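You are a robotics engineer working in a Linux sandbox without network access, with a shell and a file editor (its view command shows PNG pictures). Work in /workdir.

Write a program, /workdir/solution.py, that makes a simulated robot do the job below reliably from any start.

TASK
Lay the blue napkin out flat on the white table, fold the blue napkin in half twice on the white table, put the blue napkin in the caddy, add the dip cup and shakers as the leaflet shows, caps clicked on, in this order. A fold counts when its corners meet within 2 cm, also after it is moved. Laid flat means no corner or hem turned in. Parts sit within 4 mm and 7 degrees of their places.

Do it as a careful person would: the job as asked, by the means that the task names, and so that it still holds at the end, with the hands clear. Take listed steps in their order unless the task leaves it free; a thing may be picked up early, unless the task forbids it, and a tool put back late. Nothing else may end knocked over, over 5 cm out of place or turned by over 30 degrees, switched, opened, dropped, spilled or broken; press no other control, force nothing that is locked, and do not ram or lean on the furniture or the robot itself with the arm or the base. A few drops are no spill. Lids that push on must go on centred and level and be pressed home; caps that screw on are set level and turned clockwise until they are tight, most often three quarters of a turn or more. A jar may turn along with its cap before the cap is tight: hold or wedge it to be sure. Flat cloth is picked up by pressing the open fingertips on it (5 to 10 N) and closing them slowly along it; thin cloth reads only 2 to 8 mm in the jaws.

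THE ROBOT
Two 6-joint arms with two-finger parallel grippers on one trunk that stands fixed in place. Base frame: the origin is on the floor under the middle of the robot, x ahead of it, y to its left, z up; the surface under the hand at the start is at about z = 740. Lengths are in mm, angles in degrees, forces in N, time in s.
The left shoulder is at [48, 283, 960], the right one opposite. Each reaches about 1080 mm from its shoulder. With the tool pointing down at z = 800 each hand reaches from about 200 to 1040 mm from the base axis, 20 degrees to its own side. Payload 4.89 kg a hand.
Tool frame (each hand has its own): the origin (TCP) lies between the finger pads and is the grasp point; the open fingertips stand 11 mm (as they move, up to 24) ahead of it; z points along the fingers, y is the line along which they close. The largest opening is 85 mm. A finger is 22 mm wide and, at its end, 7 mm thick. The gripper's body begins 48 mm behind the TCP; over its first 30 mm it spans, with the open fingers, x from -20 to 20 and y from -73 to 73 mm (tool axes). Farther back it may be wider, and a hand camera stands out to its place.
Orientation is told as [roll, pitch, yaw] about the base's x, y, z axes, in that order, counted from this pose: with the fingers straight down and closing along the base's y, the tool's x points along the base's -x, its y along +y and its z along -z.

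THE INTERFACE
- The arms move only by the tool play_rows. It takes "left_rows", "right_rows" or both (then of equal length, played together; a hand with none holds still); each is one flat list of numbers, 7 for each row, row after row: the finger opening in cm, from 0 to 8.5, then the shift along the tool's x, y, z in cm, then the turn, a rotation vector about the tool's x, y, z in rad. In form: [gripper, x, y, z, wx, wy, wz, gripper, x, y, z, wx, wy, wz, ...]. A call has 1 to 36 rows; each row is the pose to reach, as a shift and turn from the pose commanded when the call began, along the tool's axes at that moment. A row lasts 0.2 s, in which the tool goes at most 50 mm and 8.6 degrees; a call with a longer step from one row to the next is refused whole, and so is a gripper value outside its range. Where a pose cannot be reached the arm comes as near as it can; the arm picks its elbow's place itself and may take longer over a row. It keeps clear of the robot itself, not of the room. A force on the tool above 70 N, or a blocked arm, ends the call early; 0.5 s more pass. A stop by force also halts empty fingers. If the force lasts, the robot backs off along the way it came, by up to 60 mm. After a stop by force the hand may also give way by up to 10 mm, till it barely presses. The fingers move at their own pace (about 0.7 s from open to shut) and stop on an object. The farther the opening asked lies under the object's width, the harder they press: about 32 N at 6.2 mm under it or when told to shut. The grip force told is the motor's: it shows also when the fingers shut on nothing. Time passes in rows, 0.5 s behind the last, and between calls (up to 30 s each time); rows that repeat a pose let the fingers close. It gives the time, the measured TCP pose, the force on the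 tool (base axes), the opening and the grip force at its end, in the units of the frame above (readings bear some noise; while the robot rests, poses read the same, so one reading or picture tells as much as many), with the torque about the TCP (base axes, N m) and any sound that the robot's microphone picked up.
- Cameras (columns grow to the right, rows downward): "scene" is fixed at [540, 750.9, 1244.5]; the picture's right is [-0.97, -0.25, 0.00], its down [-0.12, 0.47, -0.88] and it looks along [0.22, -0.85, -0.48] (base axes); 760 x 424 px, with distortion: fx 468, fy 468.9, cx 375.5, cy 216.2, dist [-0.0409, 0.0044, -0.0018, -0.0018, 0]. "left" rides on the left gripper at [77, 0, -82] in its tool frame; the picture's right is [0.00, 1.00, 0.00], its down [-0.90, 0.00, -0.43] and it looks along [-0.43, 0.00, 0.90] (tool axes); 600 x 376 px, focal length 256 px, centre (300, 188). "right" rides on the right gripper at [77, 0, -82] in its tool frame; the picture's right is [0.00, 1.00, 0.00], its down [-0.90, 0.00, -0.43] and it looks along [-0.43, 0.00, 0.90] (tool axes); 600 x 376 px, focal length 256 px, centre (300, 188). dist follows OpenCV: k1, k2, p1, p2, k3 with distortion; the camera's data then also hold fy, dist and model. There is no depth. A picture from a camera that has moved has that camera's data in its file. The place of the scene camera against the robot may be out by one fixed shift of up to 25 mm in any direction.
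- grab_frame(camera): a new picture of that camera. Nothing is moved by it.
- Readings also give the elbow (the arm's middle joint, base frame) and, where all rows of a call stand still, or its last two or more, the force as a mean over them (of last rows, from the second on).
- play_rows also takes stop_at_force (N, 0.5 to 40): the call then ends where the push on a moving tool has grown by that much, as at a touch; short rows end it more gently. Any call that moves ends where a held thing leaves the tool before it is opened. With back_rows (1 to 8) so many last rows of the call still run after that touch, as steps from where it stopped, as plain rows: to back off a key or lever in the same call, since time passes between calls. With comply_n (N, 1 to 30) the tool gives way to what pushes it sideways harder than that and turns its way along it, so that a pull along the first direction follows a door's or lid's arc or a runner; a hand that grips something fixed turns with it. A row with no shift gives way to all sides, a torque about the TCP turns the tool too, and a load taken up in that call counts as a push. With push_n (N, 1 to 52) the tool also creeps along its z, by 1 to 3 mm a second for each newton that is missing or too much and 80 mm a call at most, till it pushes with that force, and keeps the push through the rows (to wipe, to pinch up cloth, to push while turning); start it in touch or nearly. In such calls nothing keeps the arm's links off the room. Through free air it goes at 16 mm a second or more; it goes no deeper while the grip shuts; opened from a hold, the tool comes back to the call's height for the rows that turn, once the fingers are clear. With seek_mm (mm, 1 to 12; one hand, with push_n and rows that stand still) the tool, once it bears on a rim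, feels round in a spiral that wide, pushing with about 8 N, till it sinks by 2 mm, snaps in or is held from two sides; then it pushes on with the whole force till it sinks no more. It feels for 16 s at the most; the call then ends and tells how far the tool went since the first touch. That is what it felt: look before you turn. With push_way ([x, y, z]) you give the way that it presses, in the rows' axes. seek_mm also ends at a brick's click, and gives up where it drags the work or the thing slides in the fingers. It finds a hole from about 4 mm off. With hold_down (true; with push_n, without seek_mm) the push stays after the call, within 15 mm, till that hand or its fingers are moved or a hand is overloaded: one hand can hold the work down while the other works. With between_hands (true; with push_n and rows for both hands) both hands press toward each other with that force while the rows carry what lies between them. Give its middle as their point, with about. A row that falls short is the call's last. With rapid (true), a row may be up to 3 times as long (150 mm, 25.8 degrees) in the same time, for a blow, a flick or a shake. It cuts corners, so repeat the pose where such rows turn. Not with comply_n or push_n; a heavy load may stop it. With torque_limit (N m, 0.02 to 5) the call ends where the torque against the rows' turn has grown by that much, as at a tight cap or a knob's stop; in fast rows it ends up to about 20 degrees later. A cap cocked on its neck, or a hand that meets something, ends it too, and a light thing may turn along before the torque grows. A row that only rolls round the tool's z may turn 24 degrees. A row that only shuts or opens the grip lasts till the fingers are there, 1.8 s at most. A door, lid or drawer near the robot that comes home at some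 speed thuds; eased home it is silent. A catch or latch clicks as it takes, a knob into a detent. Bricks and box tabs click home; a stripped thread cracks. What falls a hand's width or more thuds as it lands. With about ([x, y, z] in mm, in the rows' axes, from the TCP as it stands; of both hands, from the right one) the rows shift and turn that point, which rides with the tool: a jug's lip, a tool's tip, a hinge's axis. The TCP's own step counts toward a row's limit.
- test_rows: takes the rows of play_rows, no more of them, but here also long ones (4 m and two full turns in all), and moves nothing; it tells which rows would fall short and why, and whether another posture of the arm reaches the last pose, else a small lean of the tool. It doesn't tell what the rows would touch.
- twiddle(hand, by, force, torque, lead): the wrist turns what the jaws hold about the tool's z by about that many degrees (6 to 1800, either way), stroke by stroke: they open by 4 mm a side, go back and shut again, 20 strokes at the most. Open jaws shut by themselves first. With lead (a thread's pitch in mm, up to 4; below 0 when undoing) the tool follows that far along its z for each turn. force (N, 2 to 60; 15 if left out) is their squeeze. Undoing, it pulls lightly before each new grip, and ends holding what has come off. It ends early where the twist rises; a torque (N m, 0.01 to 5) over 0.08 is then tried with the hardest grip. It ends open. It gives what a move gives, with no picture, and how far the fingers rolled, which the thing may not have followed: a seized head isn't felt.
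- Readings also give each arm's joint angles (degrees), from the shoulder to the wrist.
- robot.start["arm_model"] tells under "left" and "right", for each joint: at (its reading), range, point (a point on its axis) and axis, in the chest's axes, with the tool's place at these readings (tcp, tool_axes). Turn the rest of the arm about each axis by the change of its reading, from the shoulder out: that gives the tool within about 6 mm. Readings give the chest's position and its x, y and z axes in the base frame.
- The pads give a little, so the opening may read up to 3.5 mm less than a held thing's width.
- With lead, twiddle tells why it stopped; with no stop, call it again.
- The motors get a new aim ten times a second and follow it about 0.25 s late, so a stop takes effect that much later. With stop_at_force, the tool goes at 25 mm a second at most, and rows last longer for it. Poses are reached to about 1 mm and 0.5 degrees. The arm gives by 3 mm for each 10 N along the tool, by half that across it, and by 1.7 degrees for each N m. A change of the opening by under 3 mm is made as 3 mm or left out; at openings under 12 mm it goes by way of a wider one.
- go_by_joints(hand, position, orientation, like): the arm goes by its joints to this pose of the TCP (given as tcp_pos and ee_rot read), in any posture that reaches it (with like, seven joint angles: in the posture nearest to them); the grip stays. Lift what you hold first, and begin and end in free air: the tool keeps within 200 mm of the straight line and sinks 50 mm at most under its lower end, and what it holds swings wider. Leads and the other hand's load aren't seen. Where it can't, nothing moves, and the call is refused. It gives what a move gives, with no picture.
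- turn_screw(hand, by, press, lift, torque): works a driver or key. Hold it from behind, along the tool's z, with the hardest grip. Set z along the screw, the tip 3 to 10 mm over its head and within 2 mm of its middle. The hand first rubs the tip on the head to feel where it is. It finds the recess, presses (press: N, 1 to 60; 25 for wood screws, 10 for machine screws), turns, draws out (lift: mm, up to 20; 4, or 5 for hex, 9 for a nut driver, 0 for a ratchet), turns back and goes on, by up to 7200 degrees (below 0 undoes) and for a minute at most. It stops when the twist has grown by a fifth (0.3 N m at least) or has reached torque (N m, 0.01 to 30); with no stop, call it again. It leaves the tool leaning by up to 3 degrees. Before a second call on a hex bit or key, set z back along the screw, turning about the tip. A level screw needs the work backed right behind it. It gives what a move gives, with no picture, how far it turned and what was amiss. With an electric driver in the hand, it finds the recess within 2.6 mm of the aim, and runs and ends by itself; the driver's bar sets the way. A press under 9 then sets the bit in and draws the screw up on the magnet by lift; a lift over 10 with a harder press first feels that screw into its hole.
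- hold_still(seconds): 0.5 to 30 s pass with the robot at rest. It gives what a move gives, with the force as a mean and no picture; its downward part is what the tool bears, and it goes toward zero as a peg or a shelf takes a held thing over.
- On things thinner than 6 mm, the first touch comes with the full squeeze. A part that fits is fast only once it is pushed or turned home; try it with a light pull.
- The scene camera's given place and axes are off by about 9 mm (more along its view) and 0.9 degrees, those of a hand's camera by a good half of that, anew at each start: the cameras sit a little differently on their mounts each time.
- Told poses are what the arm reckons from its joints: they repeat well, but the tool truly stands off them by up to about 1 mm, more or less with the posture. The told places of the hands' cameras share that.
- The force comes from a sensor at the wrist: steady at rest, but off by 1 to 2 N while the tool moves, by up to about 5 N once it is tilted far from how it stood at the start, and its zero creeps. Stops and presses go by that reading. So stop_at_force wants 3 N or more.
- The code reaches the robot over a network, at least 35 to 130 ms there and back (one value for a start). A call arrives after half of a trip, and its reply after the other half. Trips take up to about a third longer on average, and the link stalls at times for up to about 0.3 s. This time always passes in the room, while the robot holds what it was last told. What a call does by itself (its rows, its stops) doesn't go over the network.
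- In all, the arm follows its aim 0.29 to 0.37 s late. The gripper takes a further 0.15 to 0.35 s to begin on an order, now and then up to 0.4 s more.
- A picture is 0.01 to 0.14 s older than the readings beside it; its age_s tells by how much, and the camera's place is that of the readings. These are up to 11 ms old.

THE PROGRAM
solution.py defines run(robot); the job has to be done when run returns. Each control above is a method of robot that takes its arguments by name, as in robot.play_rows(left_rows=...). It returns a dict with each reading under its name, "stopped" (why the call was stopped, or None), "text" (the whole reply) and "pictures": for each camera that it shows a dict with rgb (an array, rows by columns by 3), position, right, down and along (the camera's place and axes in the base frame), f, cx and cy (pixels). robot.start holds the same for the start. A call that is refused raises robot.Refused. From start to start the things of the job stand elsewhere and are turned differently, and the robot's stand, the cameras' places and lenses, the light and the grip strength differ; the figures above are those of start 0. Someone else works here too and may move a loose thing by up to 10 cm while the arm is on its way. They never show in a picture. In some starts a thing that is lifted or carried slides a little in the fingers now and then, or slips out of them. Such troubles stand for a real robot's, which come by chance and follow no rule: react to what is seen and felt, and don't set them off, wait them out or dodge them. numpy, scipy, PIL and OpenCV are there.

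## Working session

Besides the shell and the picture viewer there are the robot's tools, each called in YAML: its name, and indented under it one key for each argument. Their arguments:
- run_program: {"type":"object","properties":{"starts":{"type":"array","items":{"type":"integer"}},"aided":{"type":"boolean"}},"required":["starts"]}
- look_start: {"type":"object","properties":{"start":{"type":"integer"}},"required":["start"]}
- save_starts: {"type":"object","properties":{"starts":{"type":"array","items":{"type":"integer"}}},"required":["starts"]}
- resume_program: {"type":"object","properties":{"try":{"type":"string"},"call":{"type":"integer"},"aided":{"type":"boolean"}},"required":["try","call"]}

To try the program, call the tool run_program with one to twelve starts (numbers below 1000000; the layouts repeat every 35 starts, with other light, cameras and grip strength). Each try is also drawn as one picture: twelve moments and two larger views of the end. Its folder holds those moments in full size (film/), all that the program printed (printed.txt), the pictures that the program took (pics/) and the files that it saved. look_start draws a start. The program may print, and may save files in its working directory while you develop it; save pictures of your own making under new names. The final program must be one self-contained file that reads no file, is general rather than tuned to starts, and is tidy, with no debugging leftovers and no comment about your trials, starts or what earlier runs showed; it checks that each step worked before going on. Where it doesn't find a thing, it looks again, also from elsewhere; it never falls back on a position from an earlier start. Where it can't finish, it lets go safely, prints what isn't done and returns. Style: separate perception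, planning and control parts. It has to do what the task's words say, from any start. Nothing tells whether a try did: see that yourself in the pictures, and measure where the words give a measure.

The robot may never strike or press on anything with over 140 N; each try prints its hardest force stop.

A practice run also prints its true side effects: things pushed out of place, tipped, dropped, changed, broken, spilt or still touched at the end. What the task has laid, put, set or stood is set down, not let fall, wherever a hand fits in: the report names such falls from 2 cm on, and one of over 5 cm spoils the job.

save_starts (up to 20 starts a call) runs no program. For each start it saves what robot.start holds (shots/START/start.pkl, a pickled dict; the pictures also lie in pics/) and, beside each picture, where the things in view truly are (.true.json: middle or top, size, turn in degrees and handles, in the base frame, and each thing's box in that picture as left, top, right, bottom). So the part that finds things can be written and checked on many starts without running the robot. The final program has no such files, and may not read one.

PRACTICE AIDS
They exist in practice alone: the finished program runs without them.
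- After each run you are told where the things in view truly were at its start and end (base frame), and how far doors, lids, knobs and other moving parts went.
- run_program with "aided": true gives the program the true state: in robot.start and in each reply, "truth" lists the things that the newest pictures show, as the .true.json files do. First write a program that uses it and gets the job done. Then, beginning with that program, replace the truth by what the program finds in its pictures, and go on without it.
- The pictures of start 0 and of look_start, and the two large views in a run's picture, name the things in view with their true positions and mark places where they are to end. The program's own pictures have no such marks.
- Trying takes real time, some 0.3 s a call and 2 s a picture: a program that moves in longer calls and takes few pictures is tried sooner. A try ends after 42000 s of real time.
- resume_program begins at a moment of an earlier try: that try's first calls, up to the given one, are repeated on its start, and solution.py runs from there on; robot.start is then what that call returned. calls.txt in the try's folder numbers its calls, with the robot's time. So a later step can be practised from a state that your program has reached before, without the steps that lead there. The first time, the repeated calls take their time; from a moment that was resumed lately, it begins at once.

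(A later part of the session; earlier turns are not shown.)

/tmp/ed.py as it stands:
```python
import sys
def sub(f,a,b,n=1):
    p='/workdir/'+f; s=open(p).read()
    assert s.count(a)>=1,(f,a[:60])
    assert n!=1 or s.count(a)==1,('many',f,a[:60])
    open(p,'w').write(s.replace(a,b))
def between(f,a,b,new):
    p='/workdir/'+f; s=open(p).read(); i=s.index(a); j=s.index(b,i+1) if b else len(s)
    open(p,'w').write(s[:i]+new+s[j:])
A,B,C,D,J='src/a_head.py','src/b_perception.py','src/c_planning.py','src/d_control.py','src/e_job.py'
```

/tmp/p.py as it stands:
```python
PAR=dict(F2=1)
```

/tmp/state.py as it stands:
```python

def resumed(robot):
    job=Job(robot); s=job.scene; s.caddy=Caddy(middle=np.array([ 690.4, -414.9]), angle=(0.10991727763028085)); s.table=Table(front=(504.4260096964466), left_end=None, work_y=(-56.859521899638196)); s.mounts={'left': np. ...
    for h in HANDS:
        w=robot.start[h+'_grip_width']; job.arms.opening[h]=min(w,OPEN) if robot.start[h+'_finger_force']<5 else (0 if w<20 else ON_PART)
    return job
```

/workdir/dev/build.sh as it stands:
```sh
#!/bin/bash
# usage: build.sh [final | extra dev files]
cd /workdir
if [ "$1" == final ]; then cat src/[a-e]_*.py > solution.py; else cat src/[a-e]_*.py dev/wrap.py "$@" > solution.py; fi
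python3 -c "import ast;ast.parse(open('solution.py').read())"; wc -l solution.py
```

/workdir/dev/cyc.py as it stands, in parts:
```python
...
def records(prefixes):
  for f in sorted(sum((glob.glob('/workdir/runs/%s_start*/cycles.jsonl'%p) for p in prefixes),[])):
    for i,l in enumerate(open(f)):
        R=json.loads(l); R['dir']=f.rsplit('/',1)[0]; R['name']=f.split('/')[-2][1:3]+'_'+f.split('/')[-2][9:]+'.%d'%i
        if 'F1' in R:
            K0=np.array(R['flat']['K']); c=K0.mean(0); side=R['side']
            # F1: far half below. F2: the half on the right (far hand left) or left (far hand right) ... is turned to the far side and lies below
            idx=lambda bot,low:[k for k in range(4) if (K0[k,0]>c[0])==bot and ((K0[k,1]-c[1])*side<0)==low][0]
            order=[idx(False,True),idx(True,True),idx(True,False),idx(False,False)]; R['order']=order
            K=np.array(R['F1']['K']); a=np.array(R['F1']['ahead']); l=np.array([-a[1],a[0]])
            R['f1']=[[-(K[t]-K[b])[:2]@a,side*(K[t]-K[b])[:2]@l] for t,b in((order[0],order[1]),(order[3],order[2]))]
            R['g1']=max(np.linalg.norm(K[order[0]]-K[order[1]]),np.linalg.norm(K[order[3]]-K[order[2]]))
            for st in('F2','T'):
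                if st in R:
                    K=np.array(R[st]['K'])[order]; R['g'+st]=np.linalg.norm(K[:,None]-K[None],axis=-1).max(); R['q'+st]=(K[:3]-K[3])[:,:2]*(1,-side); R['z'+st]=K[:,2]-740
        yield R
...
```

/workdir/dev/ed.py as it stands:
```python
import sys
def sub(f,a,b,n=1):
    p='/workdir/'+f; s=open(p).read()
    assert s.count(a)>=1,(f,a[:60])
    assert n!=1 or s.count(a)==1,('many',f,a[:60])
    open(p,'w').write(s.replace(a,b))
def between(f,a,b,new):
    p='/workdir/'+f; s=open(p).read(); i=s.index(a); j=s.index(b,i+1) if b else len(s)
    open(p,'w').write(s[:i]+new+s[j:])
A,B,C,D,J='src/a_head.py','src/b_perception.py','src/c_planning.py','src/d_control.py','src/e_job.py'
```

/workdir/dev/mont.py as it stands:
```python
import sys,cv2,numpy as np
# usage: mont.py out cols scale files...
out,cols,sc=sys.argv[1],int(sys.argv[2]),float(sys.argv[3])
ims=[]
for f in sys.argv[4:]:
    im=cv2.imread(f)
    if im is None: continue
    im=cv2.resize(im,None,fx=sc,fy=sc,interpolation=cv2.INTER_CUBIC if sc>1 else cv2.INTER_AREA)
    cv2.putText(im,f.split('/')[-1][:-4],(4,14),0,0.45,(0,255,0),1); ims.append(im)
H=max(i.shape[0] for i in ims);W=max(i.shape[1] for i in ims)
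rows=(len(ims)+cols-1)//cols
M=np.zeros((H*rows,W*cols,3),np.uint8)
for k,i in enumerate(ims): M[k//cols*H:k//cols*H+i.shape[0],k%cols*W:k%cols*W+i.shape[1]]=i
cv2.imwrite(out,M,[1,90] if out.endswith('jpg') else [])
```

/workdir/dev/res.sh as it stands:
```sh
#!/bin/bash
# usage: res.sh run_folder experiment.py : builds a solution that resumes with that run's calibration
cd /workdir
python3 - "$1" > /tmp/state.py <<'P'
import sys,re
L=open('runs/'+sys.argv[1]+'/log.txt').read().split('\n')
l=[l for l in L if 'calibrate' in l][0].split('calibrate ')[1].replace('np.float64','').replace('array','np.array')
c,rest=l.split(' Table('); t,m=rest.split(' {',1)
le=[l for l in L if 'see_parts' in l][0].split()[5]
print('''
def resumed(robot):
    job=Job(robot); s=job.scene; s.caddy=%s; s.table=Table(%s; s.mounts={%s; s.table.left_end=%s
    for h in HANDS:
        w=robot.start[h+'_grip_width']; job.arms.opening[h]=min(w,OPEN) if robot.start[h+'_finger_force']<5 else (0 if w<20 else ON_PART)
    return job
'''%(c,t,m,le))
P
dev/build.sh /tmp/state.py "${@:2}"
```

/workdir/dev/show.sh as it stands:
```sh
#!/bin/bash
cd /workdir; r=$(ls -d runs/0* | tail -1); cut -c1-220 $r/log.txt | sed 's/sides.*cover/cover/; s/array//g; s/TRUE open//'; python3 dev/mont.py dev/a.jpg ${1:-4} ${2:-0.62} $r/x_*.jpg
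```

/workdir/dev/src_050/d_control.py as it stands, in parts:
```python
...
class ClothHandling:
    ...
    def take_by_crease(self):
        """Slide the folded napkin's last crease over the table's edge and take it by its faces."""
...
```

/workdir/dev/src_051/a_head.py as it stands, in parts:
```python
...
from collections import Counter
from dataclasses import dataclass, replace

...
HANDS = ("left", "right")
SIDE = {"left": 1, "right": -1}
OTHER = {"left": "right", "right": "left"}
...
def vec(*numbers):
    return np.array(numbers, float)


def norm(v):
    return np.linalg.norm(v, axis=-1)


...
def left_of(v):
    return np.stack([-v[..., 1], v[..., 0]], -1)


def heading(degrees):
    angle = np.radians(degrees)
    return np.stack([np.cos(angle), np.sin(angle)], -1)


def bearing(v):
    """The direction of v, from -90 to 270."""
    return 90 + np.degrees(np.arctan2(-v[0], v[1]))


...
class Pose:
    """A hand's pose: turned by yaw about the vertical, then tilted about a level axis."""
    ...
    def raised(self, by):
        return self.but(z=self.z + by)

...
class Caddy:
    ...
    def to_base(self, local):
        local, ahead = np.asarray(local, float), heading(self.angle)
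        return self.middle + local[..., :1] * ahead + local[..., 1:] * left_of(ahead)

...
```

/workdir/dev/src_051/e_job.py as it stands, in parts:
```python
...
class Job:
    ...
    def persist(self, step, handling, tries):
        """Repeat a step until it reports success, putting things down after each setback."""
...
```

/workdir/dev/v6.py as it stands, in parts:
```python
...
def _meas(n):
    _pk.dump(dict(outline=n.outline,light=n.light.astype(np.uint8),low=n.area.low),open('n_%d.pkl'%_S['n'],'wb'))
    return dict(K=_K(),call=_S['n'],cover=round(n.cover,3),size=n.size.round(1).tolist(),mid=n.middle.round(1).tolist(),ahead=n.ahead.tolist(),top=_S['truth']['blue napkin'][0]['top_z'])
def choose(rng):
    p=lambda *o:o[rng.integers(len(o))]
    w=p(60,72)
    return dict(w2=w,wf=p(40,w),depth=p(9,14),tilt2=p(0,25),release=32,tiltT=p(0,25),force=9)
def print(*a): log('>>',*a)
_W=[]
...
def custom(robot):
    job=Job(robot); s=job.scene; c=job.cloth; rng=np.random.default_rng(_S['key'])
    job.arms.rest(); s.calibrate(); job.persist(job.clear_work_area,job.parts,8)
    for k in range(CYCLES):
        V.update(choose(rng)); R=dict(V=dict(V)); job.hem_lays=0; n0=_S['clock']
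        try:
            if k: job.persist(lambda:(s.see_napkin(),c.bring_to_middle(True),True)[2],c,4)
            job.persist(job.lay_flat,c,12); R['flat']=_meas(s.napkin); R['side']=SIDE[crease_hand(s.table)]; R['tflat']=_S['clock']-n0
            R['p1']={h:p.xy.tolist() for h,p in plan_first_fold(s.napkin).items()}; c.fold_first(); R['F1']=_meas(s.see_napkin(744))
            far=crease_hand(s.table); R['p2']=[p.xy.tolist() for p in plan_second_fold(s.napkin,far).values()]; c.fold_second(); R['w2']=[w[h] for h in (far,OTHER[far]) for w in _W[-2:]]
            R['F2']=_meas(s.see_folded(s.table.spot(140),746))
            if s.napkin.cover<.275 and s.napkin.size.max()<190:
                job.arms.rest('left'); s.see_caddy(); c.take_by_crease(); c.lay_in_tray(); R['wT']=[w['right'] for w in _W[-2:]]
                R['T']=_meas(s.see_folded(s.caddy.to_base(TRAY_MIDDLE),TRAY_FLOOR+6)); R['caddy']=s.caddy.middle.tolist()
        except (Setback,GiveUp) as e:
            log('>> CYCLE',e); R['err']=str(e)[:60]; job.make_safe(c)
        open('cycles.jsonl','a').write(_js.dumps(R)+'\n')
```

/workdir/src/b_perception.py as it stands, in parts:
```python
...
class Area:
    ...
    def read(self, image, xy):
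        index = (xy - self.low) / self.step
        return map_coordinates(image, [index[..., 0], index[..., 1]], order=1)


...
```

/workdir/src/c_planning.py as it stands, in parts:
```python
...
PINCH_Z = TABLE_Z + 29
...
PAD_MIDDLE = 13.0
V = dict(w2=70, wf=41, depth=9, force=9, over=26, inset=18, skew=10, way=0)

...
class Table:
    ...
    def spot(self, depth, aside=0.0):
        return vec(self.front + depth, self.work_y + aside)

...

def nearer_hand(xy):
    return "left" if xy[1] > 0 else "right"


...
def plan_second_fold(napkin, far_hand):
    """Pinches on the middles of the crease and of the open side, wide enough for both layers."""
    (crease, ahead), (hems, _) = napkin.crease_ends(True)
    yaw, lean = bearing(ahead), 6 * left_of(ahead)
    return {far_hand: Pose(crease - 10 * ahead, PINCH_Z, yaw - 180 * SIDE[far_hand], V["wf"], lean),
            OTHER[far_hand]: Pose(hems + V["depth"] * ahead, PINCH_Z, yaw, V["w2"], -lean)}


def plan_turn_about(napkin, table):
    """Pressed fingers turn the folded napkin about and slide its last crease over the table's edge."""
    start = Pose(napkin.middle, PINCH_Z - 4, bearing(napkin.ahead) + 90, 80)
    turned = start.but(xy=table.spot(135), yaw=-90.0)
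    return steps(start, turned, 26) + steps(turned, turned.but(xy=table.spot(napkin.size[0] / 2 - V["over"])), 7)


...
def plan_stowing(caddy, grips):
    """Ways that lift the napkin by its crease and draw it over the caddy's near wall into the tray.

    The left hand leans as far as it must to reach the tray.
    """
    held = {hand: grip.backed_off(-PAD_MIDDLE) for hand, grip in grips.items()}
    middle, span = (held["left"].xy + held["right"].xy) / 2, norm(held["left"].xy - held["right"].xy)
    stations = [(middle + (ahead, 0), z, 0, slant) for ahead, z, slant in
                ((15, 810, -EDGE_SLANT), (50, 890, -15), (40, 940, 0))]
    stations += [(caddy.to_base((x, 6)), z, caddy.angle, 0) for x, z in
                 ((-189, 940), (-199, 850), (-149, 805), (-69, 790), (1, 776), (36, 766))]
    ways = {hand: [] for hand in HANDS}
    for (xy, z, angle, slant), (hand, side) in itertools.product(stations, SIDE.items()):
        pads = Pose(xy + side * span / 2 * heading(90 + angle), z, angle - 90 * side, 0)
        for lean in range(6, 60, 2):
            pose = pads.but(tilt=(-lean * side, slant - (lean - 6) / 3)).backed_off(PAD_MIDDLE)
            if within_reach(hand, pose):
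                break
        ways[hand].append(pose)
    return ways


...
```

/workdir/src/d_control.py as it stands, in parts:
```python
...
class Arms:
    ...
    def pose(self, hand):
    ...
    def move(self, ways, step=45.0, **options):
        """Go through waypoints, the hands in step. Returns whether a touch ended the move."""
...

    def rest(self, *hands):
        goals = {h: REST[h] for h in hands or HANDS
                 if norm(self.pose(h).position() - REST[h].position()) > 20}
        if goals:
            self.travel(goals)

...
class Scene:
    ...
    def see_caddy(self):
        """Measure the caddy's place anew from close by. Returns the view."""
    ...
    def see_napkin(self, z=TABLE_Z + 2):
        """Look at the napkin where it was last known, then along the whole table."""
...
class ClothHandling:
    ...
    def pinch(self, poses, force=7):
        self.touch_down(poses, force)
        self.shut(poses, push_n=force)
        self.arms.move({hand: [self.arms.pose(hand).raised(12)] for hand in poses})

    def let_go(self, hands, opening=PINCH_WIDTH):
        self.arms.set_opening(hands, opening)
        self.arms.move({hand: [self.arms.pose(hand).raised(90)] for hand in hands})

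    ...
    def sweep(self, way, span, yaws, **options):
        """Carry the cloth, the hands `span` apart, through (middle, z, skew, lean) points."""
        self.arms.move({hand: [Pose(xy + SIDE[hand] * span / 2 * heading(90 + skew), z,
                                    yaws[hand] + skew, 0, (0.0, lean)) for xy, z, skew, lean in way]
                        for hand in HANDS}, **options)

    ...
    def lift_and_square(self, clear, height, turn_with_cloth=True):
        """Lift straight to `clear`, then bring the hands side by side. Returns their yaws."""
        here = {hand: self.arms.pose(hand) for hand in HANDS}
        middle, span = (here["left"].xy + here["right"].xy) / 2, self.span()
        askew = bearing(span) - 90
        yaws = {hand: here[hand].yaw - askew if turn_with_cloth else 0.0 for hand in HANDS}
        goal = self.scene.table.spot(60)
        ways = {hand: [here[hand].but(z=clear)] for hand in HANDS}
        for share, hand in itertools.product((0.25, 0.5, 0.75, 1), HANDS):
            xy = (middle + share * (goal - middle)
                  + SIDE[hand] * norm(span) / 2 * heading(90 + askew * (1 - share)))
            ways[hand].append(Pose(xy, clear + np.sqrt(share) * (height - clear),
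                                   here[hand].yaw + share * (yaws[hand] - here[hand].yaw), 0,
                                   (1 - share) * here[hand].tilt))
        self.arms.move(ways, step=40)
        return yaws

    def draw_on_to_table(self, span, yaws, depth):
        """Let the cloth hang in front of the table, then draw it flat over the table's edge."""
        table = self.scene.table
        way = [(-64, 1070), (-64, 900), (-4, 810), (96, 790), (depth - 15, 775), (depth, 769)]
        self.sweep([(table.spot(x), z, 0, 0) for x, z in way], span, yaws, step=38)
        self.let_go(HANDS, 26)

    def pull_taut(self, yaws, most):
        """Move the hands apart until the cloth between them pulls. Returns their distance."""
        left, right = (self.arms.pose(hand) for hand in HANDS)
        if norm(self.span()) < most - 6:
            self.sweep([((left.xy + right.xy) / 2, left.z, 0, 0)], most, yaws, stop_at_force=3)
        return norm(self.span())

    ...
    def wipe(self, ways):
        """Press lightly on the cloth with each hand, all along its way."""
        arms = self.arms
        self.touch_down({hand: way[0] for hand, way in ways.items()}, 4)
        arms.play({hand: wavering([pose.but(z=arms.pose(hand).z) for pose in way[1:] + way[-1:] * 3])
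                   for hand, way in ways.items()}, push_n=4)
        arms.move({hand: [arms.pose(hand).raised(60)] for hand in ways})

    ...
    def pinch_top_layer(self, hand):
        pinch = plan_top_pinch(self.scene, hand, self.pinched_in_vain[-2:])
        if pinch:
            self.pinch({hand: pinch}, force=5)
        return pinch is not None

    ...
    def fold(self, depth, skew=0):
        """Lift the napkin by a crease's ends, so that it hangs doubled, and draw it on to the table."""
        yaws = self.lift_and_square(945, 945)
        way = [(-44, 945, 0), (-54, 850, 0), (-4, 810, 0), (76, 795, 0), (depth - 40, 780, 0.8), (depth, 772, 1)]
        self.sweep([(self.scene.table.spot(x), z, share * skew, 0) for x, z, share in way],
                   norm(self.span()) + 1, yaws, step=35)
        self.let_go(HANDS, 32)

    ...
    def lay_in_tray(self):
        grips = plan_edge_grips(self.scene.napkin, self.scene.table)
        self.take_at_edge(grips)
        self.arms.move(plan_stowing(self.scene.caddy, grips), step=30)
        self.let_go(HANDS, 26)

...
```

```bash
cd /workdir && cp -r src dev/src_052 && python3 - <<'E'
exec(open('/workdir/dev/ed.py').read())
sub(C,'V = dict(w2=70, wf=41, depth=9, force=9, over=26, inset=18, skew=10, way=0)','V = dict(w2=70, wf=41, depth=12, lean=0, force=9, over=26, inset=18, skew=10, tray=3)')
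sub(C,'''    yaw, lean = bearing(ahead), 6 * left_of(ahead)
    return {far_hand: Pose(crease - 10 * ahead, PINCH_Z, yaw - 180 * SIDE[far_hand], V["wf"], lean),
            OTHER[far_hand]: Pose(hems + V["depth"] * ahead, PINCH_Z, yaw, V["w2"], -lean)}''',
'''    yaw, away = bearing(ahead), left_of(ahead)
    return {far_hand: Pose(crease - 10 * ahead, PINCH_Z, yaw - 180 * SIDE[far_hand], V["wf"], 8 * away),
            OTHER[far_hand]: Pose(hems + V["depth"] * ahead, PINCH_Z, yaw, V["w2"], -V["lean"] * away)}''')
sub(C,'caddy.to_base((x, 6))','caddy.to_base((x, 2))')
sub(C,'(1, 776), (36, 766))','(-3, 776), (30, 766))')
sub(D,'''        """Carry the cloth, the hands `span` apart, through (middle, z, skew, lean) points."""
        self.arms.move({hand: [Pose(xy + SIDE[hand] * span / 2 * heading(90 + skew), z,
                                    yaws[hand] + skew, 0, (0.0, lean)) for xy, z, skew, lean in way]
                        for hand in HANDS}, **options)''',
'''        """Carry the cloth, the hands `span` apart, through (middle, z, skew) points."""
        self.arms.move({hand: [Pose(xy + SIDE[hand] * span / 2 * heading(90 + skew), z,
                                    yaws[hand] + skew, 0, splay(hand, span)) for xy, z, skew in way]
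                        for hand in HANDS}, **options)''')
sub(D,'(1 - share) * here[hand].tilt))','(1 - share) * here[hand].tilt + share * splay(hand, norm(span))))')
sub(D,'[(table.spot(x), z, 0, 0) for x, z in way]','[(table.spot(x), z, 0) for x, z in way]')
sub(D,'left.z, 0, 0)], most','left.z, 0)], most')
sub(D,'z, share * skew, 0) for x','z, share * skew) for x')
sub(C,'def nearer_hand(xy):','''def splay(hand, span):
    """The tilt that keeps the wrists apart while the hands work close together."""
    return vec(-5 * SIDE[hand] if span < 200 else 0, 0)


def nearer_hand(xy):''')
sub(D,'self.pinch({hand: pinch}, force=5)','self.pinch({hand: pinch}, force=V["tray"])')
sub('dev/v6.py','''    w=p(60,72)
    return dict(w2=w,wf=p(40,w),depth=p(9,14),tilt2=p(0,25),release=32,tiltT=p(0,25),force=9)''','''    d,l=p((12,0),(20,6),(20,0))
    return dict(depth=d,lean=l,inset=p(14,22))''')
sub('dev/v6.py','R=dict(V=dict(V));','R=dict(V={k:V[k] for k in choose(np.random.default_rng(0))});')
sub('dev/v6.py','''job.arms.rest('left'); s.see_caddy(); c.take_by_crease(); c.lay_in_tray(); R['wT']=[w['right'] for w in _W[-2:]]''',
'''job.arms.rest('left'); s.see_caddy(); c.wipe({'right':plan_turn_about(s.napkin,s.table)}); R['U']=_meas(s.see_napkin(746))
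                c.lay_in_tray(); R['wT']=[w[h] for h in HANDS for w in _W[-2:]]''')
sub('dev/v6.py','job.persist(job.lay_flat,c,12)','job.persist(job.lay_flat,c,14)')
sub('dev/cyc.py',"for st in('F2','T'):\n                if st in R:\n                    K=np.array(R[st]['K'])[order];","for st in('F2','U','T'):\n                if st in R:\n                    K=np.array(R[st]['K'])[order];")
sub('dev/cyc.py',"""        for st in('F2','T'):
            if st in R: s+=' |%s<%2.0f>'%(st,R['g'+st])+(''.join(map(f,R['q'+st]))+' %dx%d'%tuple(R[st]['size']) if R['g'+st]<60 else '')""",
"""        for st in('F2','U','T'):
            if st in R: s+=' |%s<%2.0f>'%(st,R['g'+st])+((''.join(map(f,R['q'+st])) if st!='U' else '')+' %dx%d'%tuple(R[st]['size']) if R['g'+st]<60 else '')""")
E
cat dev/fake.py | head -60; cat dev/sm.py | head -30; nproc
```

```text
# offline smoke test of the planners on saved pictures
import pickle,glob,time
exec(''.join(open(f).read() for f in sorted(glob.glob('/workdir/src/[a-e]_*.py'))))
np.set_printoptions(precision=0,suppress=True,linewidth=220)
class S: pass
for f in sorted(glob.glob('runs/009*/e_tri.pkl')+glob.glob('runs/010*/e_tri.pkl')+glob.glob('runs/010*/j_flat.pkl')):
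    p=pickle.load(open(f,'rb')); ty=[t for t in p['truth'] if t['name']=='white table'][0]['top'][1]
    s=S(); s.table=Table(504,ty+620,ty+48); s.caddy=Caddy(vec(689,ty-310),0); s.parts=[]
    t=time.time(); s.napkin=n=find_napkin([View('left',p,np.zeros(6))],Area((496,ty-370),(1040,ty+470)))
    P=plan_hem_pinches(s)
    print(f[5:],n.is_flat(),len(n.hems()),len(P),P and [(q.pose.xy,round(q.pose.yaw)) for q in P[0].values()],'%.1f'%(time.time()-t))
    plan_tip_pinch(s,'left',side_corner_merit(n,vec(660,ty+290))); plan_first_fold(s); plan_second_fold(n,1); plan_scoop(n,740)
s.parts=[Part(CUP,vec(600,ty+100)),Part(SALT,vec(620,ty+260)),Part(CAP,vec(700,ty+400))]
t=time.time(); y=plan_grip_yaw(s,s.parts[0]); g=plan_parking(s,s.parts[0],y); print(y,g,plan_relay(s,s.parts[0],y),plan_carry(s,s.parts[0],'left',g,y)[1],time.time()-t)
print(viewing_pose(vec(690,-340),420,5),made_reachable('left',Pose(vec(660,-305),1205)))
import re,sys,glob,numpy as np
for f in sorted(sum((glob.glob('/workdir/runs/%s_start*/log.txt'%p) for p in sys.argv[1:]),[])):
    s=f.split('/')[-2][9:]+':'; cov=''
    for l in open(f):
        w=l.split('] ',1)[-1]
        if w.startswith('napkin'): cov=re.search(r'cover (\S+)',w)[1]
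        if w.strip().startswith('marks'):
            g=[np.array(x.split(),int) for x in re.findall(r'\[([^\]]*)\]',w)]
            s+=' %s(%d,%d)'%(cov[2:] if cov[0]=='0' else '1k',max(np.median(x) for x in g[:4]),max(x.max() for x in g))
        for k,c in(('shake_out',' S'),('lay_by_hem',' H'),('fold_first',' F1'),('heap_in',' heap'),('>> trying',' !'),('>> CYCLE',' !!')):
            if w.startswith(k): s+=c
    print(s)
2
```

```bash
cd /workdir && echo "PAR=dict(F2=1,depth=20,lean=0)" > /tmp/p.py; dev/res.sh 038_start108 /tmp/p.py dev/j10.py
```

```text
1858 solution.py
```

resume_program:
  try: "038_start108"
  call: 148
  aided: true

```text
start 108: the program ran to its end; ended at 380 s after 30 calls; force stops 0; side effects: none; picture: runs/053_start108/film.png
truly, at the start (base frame, mm): blue napkin middle [796.0, 136.0, 757.0], its own corners [[706.0, 178.0, 741.0], [705.0, 79.0, 752.0], [851.0, 62.0, 741.0], [832.0, 231.0, 741.0]], 25% lying open; white table top [820.0, -105.0, 740.0], turned 0.0 degrees; caddy top [657.0, -415.0, 745.0], turned -90.0 degrees; salt shaker middle [846.0, 278.0, 775.0], turned 5.0 degrees; pepper shaker middle [553.0, 413.0, 775.0], turned 178.0 degrees; dip cup middle [670.0, 398.0, 762.0], turned -56.0 degrees; shaker cap middle [578.0, 220.0, 748.0], turned -108.0 degrees; shaker cap middle [607.0, 93.0, 748.0], turned 56.0 degrees
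truly, at the end (base frame, mm): blue napkin middle [564.0, -54.0, 742.0], its own corners [[651.0, 25.0, 741.0], [640.0, 22.0, 743.0], [633.0, 30.0, 741.0], [634.0, 25.0, 741.0]], 26% lying open; white table top [820.0, -105.0, 740.0], turned 0.0 degrees; salt shaker middle [846.0, 278.0, 775.0], turned 5.0 degrees; pepper shaker middle [553.0, 413.0, 775.0], turned 178.0 degrees; dip cup middle [670.0, 398.0, 762.0], turned -56.0 degrees; shaker cap middle [578.0, 269.0, 748.0], turned -108.0 degrees; shaker cap middle [673.0, 269.0, 748.0], turned 56.0 degrees; caddy middle [689.0, -415.0, 754.0], turned -90.0 degrees; caddy leaflet middle [964.0, -237.0, 873.0], turned -84.0 degrees
EXC
```

```bash
cd /workdir && dev/show.sh 4 0.62
```

```text
[310 c4 3s] napkin [658.2 -66.9] size [168.6 340.3] ang 10 cover 0.481  0.50 top 755 K [[554, 91, 741], [554, 81, 741], [605, -243, 741], [608, -242, 741]] near [10, 10, 3, 3] max
[335 c9 66s] shut ('left', 4.0) ('right', 3.2)
[336 c10 71s] pinch ('left', ([720.5, -57.5]), -171, 4.0) ('right', ([595.4, -77.8]), 9, 3.2)
[347 c14 119s] fold
[360 c23 128s] napkin [641.7 -64.9] size [169.8 166.8] ang 4 cover 0.240  0.26 top 754 K [[560, -153, 741], [570, -148, 743], [579, -156, 741], [577, -150, 741]] near [11, 8, 6, 6
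[379 c30 171s]    note: play_rows stopped in row 2 (right hand): the held thing left the tool; the commanded pose is now the measured one
[379 c30 171s] Traceback (most recent call last):
  File "solution.py", line 1828, in run
    try: (globals().get('custom') or _run)(_R(robot))
         ~~~~~~~~~~~~~~~~~~~~~~~~~~~~~~~~~^^^^^^^^^^^
  File "solution.py", line 1851, in custom
    c.wipe({'right':plan_turn_about(s.napkin,s.table)})
    ~~~~~~^^^^^^^^^^^^^^^^^^^^^^^^^^^^^^^^^^^^^^^^^^^^^
  File "solution.py", line 1787, in g
    r=f(self,*a,**k)
  File "solution.py", line 1456, in wipe
    arms.move({hand: [arms.pose(hand).raised(60)] for hand in ways})
    ~~~~~~~~~^^^^^^^^^^^^^^^^^^^^^^^^^^^^^^^^^^^^^^^^^^^^^^^^^^^^^^^
  File "solution.py", line 1086, in move
    raise Setback(stopped)
<run_path>.Setback: stopped in row 2 (right hand): the held thing left the tool; the commanded pose is now the measured one

[379 c30 171s] END  0.26 top 752 K [[651, 25, 741], [640, 22, 743], [633, 30, 741], [634, 25, 741]] near [12, 7, 5, 5] max 19
```

```bash
cd /workdir && python3 - <<'E'
exec(open('/workdir/dev/ed.py').read())
sub(D,'''    def rest(self, *hands):''','''    def lift(self, hands, by):
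        """Raise empty hands. Cloth that clings to them may stop the move once or twice."""
        goals = {hand: [self.pose(hand).raised(by)] for hand in hands}
        for _ in range(2):
            with suppress(Setback):
                return self.move(goals)
        return self.move(goals)

    def rest(self, *hands):''')
sub(D,'''        self.arms.move({hand: [self.arms.pose(hand).raised(90)] for hand in hands})''','''        self.arms.lift(hands, 90)''')
sub(D,'''        arms.move({hand: [arms.pose(hand).raised(60)] for hand in ways})''','''        arms.lift(ways, 60)''')
sub(A,'from dataclasses','from contextlib import suppress\nfrom dataclasses')
E
dev/res.sh 038_start108 /tmp/p.py dev/j10.py
```

```text
1867 solution.py
```

resume_program:
  try: "038_start108"
  call: 148
  aided: true

```text
start 108: the program ran to its end; ended at 434 s after 59 calls; force stops 0; side effects: none; picture: runs/054_start108/film.png
truly, at the start (base frame, mm): blue napkin middle [796.0, 136.0, 757.0], its own corners [[706.0, 178.0, 741.0], [705.0, 79.0, 752.0], [851.0, 62.0, 741.0], [832.0, 231.0, 741.0]], 25% lying open; white table top [820.0, -105.0, 740.0], turned 0.0 degrees; caddy top [657.0, -415.0, 745.0], turned -90.0 degrees; salt shaker middle [846.0, 278.0, 775.0], turned 5.0 degrees; pepper shaker middle [553.0, 413.0, 775.0], turned 178.0 degrees; dip cup middle [670.0, 398.0, 762.0], turned -56.0 degrees; shaker cap middle [578.0, 220.0, 748.0], turned -108.0 degrees; shaker cap middle [607.0, 93.0, 748.0], turned 56.0 degrees
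truly, at the end (base frame, mm): blue napkin middle [664.0, -410.0, 749.0], its own corners [[593.0, -320.0, 746.0], [615.0, -347.0, 747.0], [586.0, -328.0, 746.0], [598.0, -326.0, 747.0]], 25% lying open; white table top [820.0, -105.0, 740.0], turned 0.0 degrees; caddy top [657.0, -415.0, 745.0], turned -90.0 degrees; salt shaker middle [846.0, 278.0, 775.0], turned 5.0 degrees; pepper shaker middle [553.0, 413.0, 775.0], turned 178.0 degrees; dip cup middle [670.0, 398.0, 762.0], turned -56.0 degrees; shaker cap middle [578.0, 269.0, 748.0], turned -108.0 degrees; shaker cap middle [673.0, 269.0, 748.0], turned 56.0 degrees; caddy middle [689.0, -415.0, 754.0], turned -90.0 degrees; caddy leaflet middle [964.0, -237.0, 873.0], turned -84.0 degrees
```

```bash
cd /workdir && dev/show.sh 4 0.62
```

```text
[310 c4 3s] napkin [658.2 -66.9] size [168.6 340.3] ang 10 cover 0.481  0.50 top 755 K [[554, 91, 741], [554, 81, 741], [605, -243, 741], [608, -242, 741]] near [10, 10, 3, 3] max
[333 c9 73s] shut ('left', 4.0) ('right', 3.2)
[334 c10 79s] pinch ('left', ([720.4, -57.9]), -171, 4.0) ('right', ([595.8, -77.6]), 9, 3.2)
[345 c14 133s] fold
[358 c23 142s] napkin [642.4 -64.2] size [168.  167.7] ang 5 cover 0.240  0.26 top 755 K [[564, -155, 741], [570, -144, 743], [580, -156, 741], [579, -150, 742]] near [13, 11, 6, 
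[377 c30 190s]    note: play_rows stopped in row 2 (right hand): the held thing left the tool; the commanded pose is now the measured one
[378 c31 191s] wipe ('right', ([642.4, -64.2]), ([562.4, -56.9]), 95)
[384 c35 195s] napkin [564.2 -55.8] size [168.7 169.2] ang 1 cover 0.246  0.26 top 753 K [[649, 26, 741], [642, 16, 743], [633, 30, 741], [633, 23, 742]] near [12, 11, 7, 7] max 1
[405 c40 247s] shut ('left', 3.2) ('right', 5.2)
[405 c41 248s] c [3.2, 5.2] [[646, 26, 741], [636, 19, 744], [633, 30, 741], [633, 24, 741]]
[405 c41 248s] [[-6.0, -48.0], [-6.0, -15.0], [-6.0, 0.0], [-6.0, 0.0], [-6.0, 0.0], [-6.0, 0.0], [-12.0, -2.0], [-22.0, -5.0], [-28.0, -7.0]]
[407 c43 267s] d0 [3.2, 4.3] [[546, 27, 780], [551, 10, 796], [541, 26, 785], [542, 24, 787]]
[412 c45 293s] d1 [3.2, 4.3] [[494, -329, 667], [528, -362, 747], [485, -329, 670], [487, -330, 675]]
[414 c47 310s] d2 [3.6, 4.9] [[590, -321, 746], [610, -348, 746], [584, -329, 746], [596, -327, 747]]
[414 c48 311s] e [3.6, 4.9] [[590, -321, 746], [610, -348, 746], [584, -329, 746], [596, -327, 747]]
[434 c59 343s] napkin [ 665.2 -411.4] size [167.7 167.4] ang -3 cover 0.239  0.25 top 767 K [[593, -320, 746], [615, -347, 747], [586, -328, 746], [598, -326, 747]] near [8, 27, 1
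[434 c59 343s] END  0.25 top 767 K [[593, -320, 746], [615, -347, 747], [586, -328, 746], [598, -326, 747]] near [8, 27, 11, 8] max 35
```

View /workdir/dev/a.jpg

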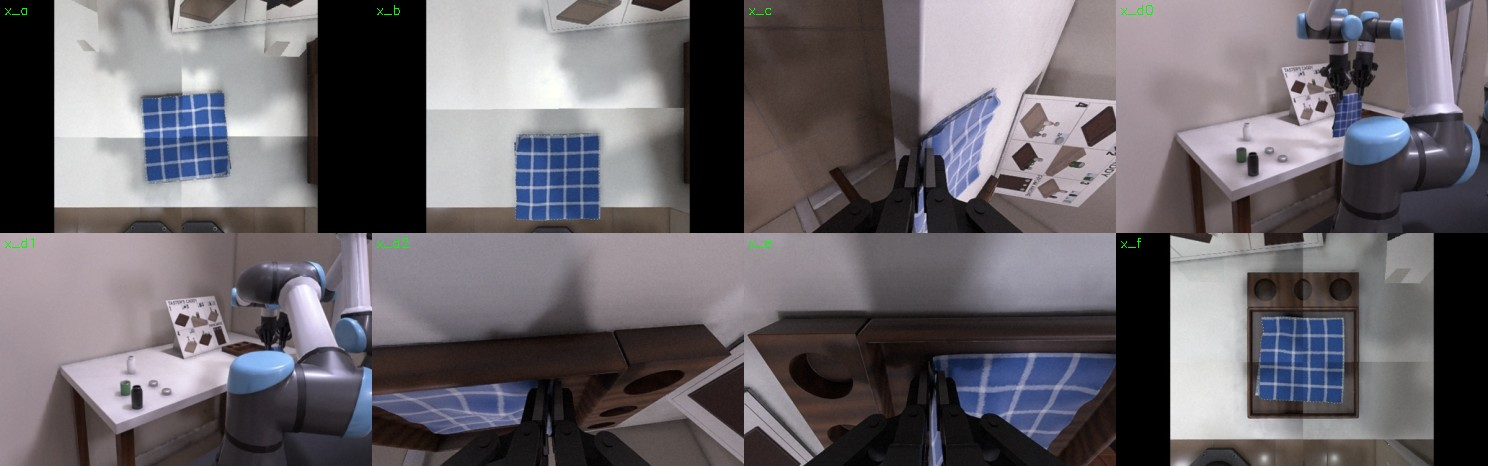

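```bash
cd /workdir && python3 - <<'E'
exec(open('/workdir/dev/ed.py').read())
sub(C,'((-189, 940), (-199, 850), (-149, 805),','((-232, 940), (-240, 850), (-160, 808),')
E
grep -n "(-232" src/c_planning.py; dev/res.sh 038_start108 /tmp/p.py dev/j10.py
```

```text
348:                 ((-232, 940), (-240, 850), (-160, 808), (-69, 790), (-3, 776), (30, 766))]
1867 solution.py
```

resume_program:
  try: "038_start108"
  call: 148
  aided: true

```text
start 108: the program ran to its end; ended at 432 s after 58 calls; force stops 0; side effects: none; picture: runs/055_start108/film.png
truly, at the start (base frame, mm): blue napkin middle [796.0, 136.0, 757.0], its own corners [[706.0, 178.0, 741.0], [705.0, 79.0, 752.0], [851.0, 62.0, 741.0], [832.0, 231.0, 741.0]], 25% lying open; white table top [820.0, -105.0, 740.0], turned 0.0 degrees; caddy top [657.0, -415.0, 745.0], turned -90.0 degrees; salt shaker middle [846.0, 278.0, 775.0], turned 5.0 degrees; pepper shaker middle [553.0, 413.0, 775.0], turned 178.0 degrees; dip cup middle [670.0, 398.0, 762.0], turned -56.0 degrees; shaker cap middle [578.0, 220.0, 748.0], turned -108.0 degrees; shaker cap middle [607.0, 93.0, 748.0], turned 56.0 degrees
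truly, at the end (base frame, mm): blue napkin middle [665.0, -409.0, 748.0], its own corners [[576.0, -337.0, 750.0], [594.0, -333.0, 753.0], [597.0, -318.0, 752.0], [604.0, -319.0, 750.0]], 27% lying open; white table top [820.0, -105.0, 740.0], turned 0.0 degrees; caddy top [657.0, -415.0, 745.0], turned -90.0 degrees; salt shaker middle [846.0, 278.0, 775.0], turned 5.0 degrees; pepper shaker middle [553.0, 413.0, 775.0], turned 178.0 degrees; dip cup middle [670.0, 398.0, 762.0], turned -56.0 degrees; shaker cap middle [578.0, 269.0, 748.0], turned -108.0 degrees; shaker cap middle [673.0, 269.0, 748.0], turned 56.0 degrees; caddy middle [689.0, -415.0, 754.0], turned -90.0 degrees; caddy leaflet middle [964.0, -237.0, 873.0], turned -84.0 degrees
```

```bash
cd /workdir && dev/show.sh 4 0.62 | tail -n +4
```

```text
[344 c14 140s] fold
[357 c23 150s] napkin [643.4 -67.9] size [172.8 170.9] ang 5 cover 0.247  0.27 top 757 K [[560, -150, 741], [576, -151, 741], [589, -163, 741], [589, -160, 744]] near [16, 16, 4, 
[376 c30 197s] wipe ('right', ([643.4, -67.9]), ([564.8, -56.9]), 95)
[382 c34 202s] napkin [566.4 -54.4] size [176. 175.] ang 0 cover 0.254  0.27 top 755 K [[655, 18, 741], [640, 19, 741], [627, 34, 741], [627, 31, 744]] near [15, 15, 4, 4] max 32
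[403 c39 257s] shut ('left', 4.0) ('right', 3.2)
[403 c40 258s] c [4.0, 3.2] [[654, 16, 741], [638, 18, 741], [627, 34, 741], [627, 30, 745]]
[403 c40 258s] [[-6.0, -48.0], [-6.0, -15.0], [-6.0, 0.0], [-6.0, 0.0], [-6.0, 0.0], [-6.0, 0.0], [-10.0, -1.0], [-22.0, -5.0], [-28.0, -7.0]]
[406 c42 276s] d0 [3.6, 3.2] [[523, 17, 772], [527, 15, 793], [527, 35, 796], [531, 34, 801]]
[411 c44 309s] d1 [3.6, 3.2] [[489, -341, 651], [491, -342, 671], [490, -322, 675], [495, -323, 679]]
[413 c46 329s] d2 [4.0, 3.2] [[576, -337, 750], [594, -333, 753], [597, -318, 752], [604, -319, 750]]
[413 c47 330s] e [4.0, 3.2] [[576, -337, 750], [594, -333, 753], [597, -318, 752], [604, -319, 750]]
[431 c58 355s] napkin [ 666.4 -407. ] size [176. 178.] ang 0 cover 0.256  0.27 top 761 K [[576, -337, 750], [594, -333, 753], [597, -318, 752], [604, -319, 750]] near [19, 15, 7, 
[431 c58 356s] END  0.27 top 761 K [[576, -337, 750], [594, -333, 753], [597, -318, 752], [604, -319, 750]] near [19, 15, 7, 7] max 33
```

```bash
cd /workdir && cat dev/v6.py | sed -n 6,40p && dev/build.sh dev/v6.py
```

```text
    _pk.dump(dict(outline=n.outline,light=n.light.astype(np.uint8),low=n.area.low),open('n_%d.pkl'%_S['n'],'wb'))
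    return dict(K=_K(),call=_S['n'],cover=round(n.cover,3),size=n.size.round(1).tolist(),mid=n.middle.round(1).tolist(),ahead=n.ahead.tolist(),top=_S['truth']['blue napkin'][0]['top_z'])
def choose(rng):
    p=lambda *o:o[rng.integers(len(o))]
    d,l=p((12,0),(20,6),(20,0))
    return dict(depth=d,lean=l,inset=p(14,22))
def print(*a): log('>>',*a)
_W=[]
_sh=ClothHandling.shut
def _sh2(self,hands,**k):
    _sh(self,hands,**k); _W.append({h:self.arms.width(h) for h in hands})
ClothHandling.shut=_sh2
_lg=ClothHandling.let_go
def _lg2(self,hands,*a):
    _W.append({h:self.arms.width(h) for h in hands}); _lg(self,hands,*a)
ClothHandling.let_go=_lg2
def custom(robot):
    job=Job(robot); s=job.scene; c=job.cloth; rng=np.random.default_rng(_S['key'])
    job.arms.rest(); s.calibrate(); job.persist(job.clear_work_area,job.parts,8)
    for k in range(CYCLES):
        V.update(choose(rng)); R=dict(V={k:V[k] for k in choose(np.random.default_rng(0))}); job.hem_lays=0; n0=_S['clock']
        try:
            if k: job.persist(lambda:(s.see_napkin(),c.bring_to_middle(True),True)[2],c,4)
            job.persist(job.lay_flat,c,14); R['flat']=_meas(s.napkin); R['side']=SIDE[crease_hand(s.table)]; R['tflat']=_S['clock']-n0
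            R['p1']={h:p.xy.tolist() for h,p in plan_first_fold(s.napkin).items()}; c.fold_first(); R['F1']=_meas(s.see_napkin(744))
            far=crease_hand(s.table); R['p2']=[p.xy.tolist() for p in plan_second_fold(s.napkin,far).values()]; c.fold_second(); R['w2']=[w[h] for h in (far,OTHER[far]) for w in _W[-2:]]
            R['F2']=_meas(s.see_folded(s.table.spot(140),746))
            if s.napkin.cover<.275 and s.napkin.size.max()<190:
                job.arms.rest('left'); s.see_caddy(); c.wipe({'right':plan_turn_about(s.napkin,s.table)}); R['U']=_meas(s.see_napkin(746))
                c.lay_in_tray(); R['wT']=[w[h] for h in HANDS for w in _W[-2:]]
                R['T']=_meas(s.see_folded(s.caddy.to_base(TRAY_MIDDLE),TRAY_FLOOR+6)); R['caddy']=s.caddy.middle.tolist()
        except (Setback,GiveUp) as e:
            log('>> CYCLE',e); R['err']=str(e)[:60]; job.make_safe(c)
        open('cycles.jsonl','a').write(_js.dumps(R)+'\n')
1879 solution.py
```

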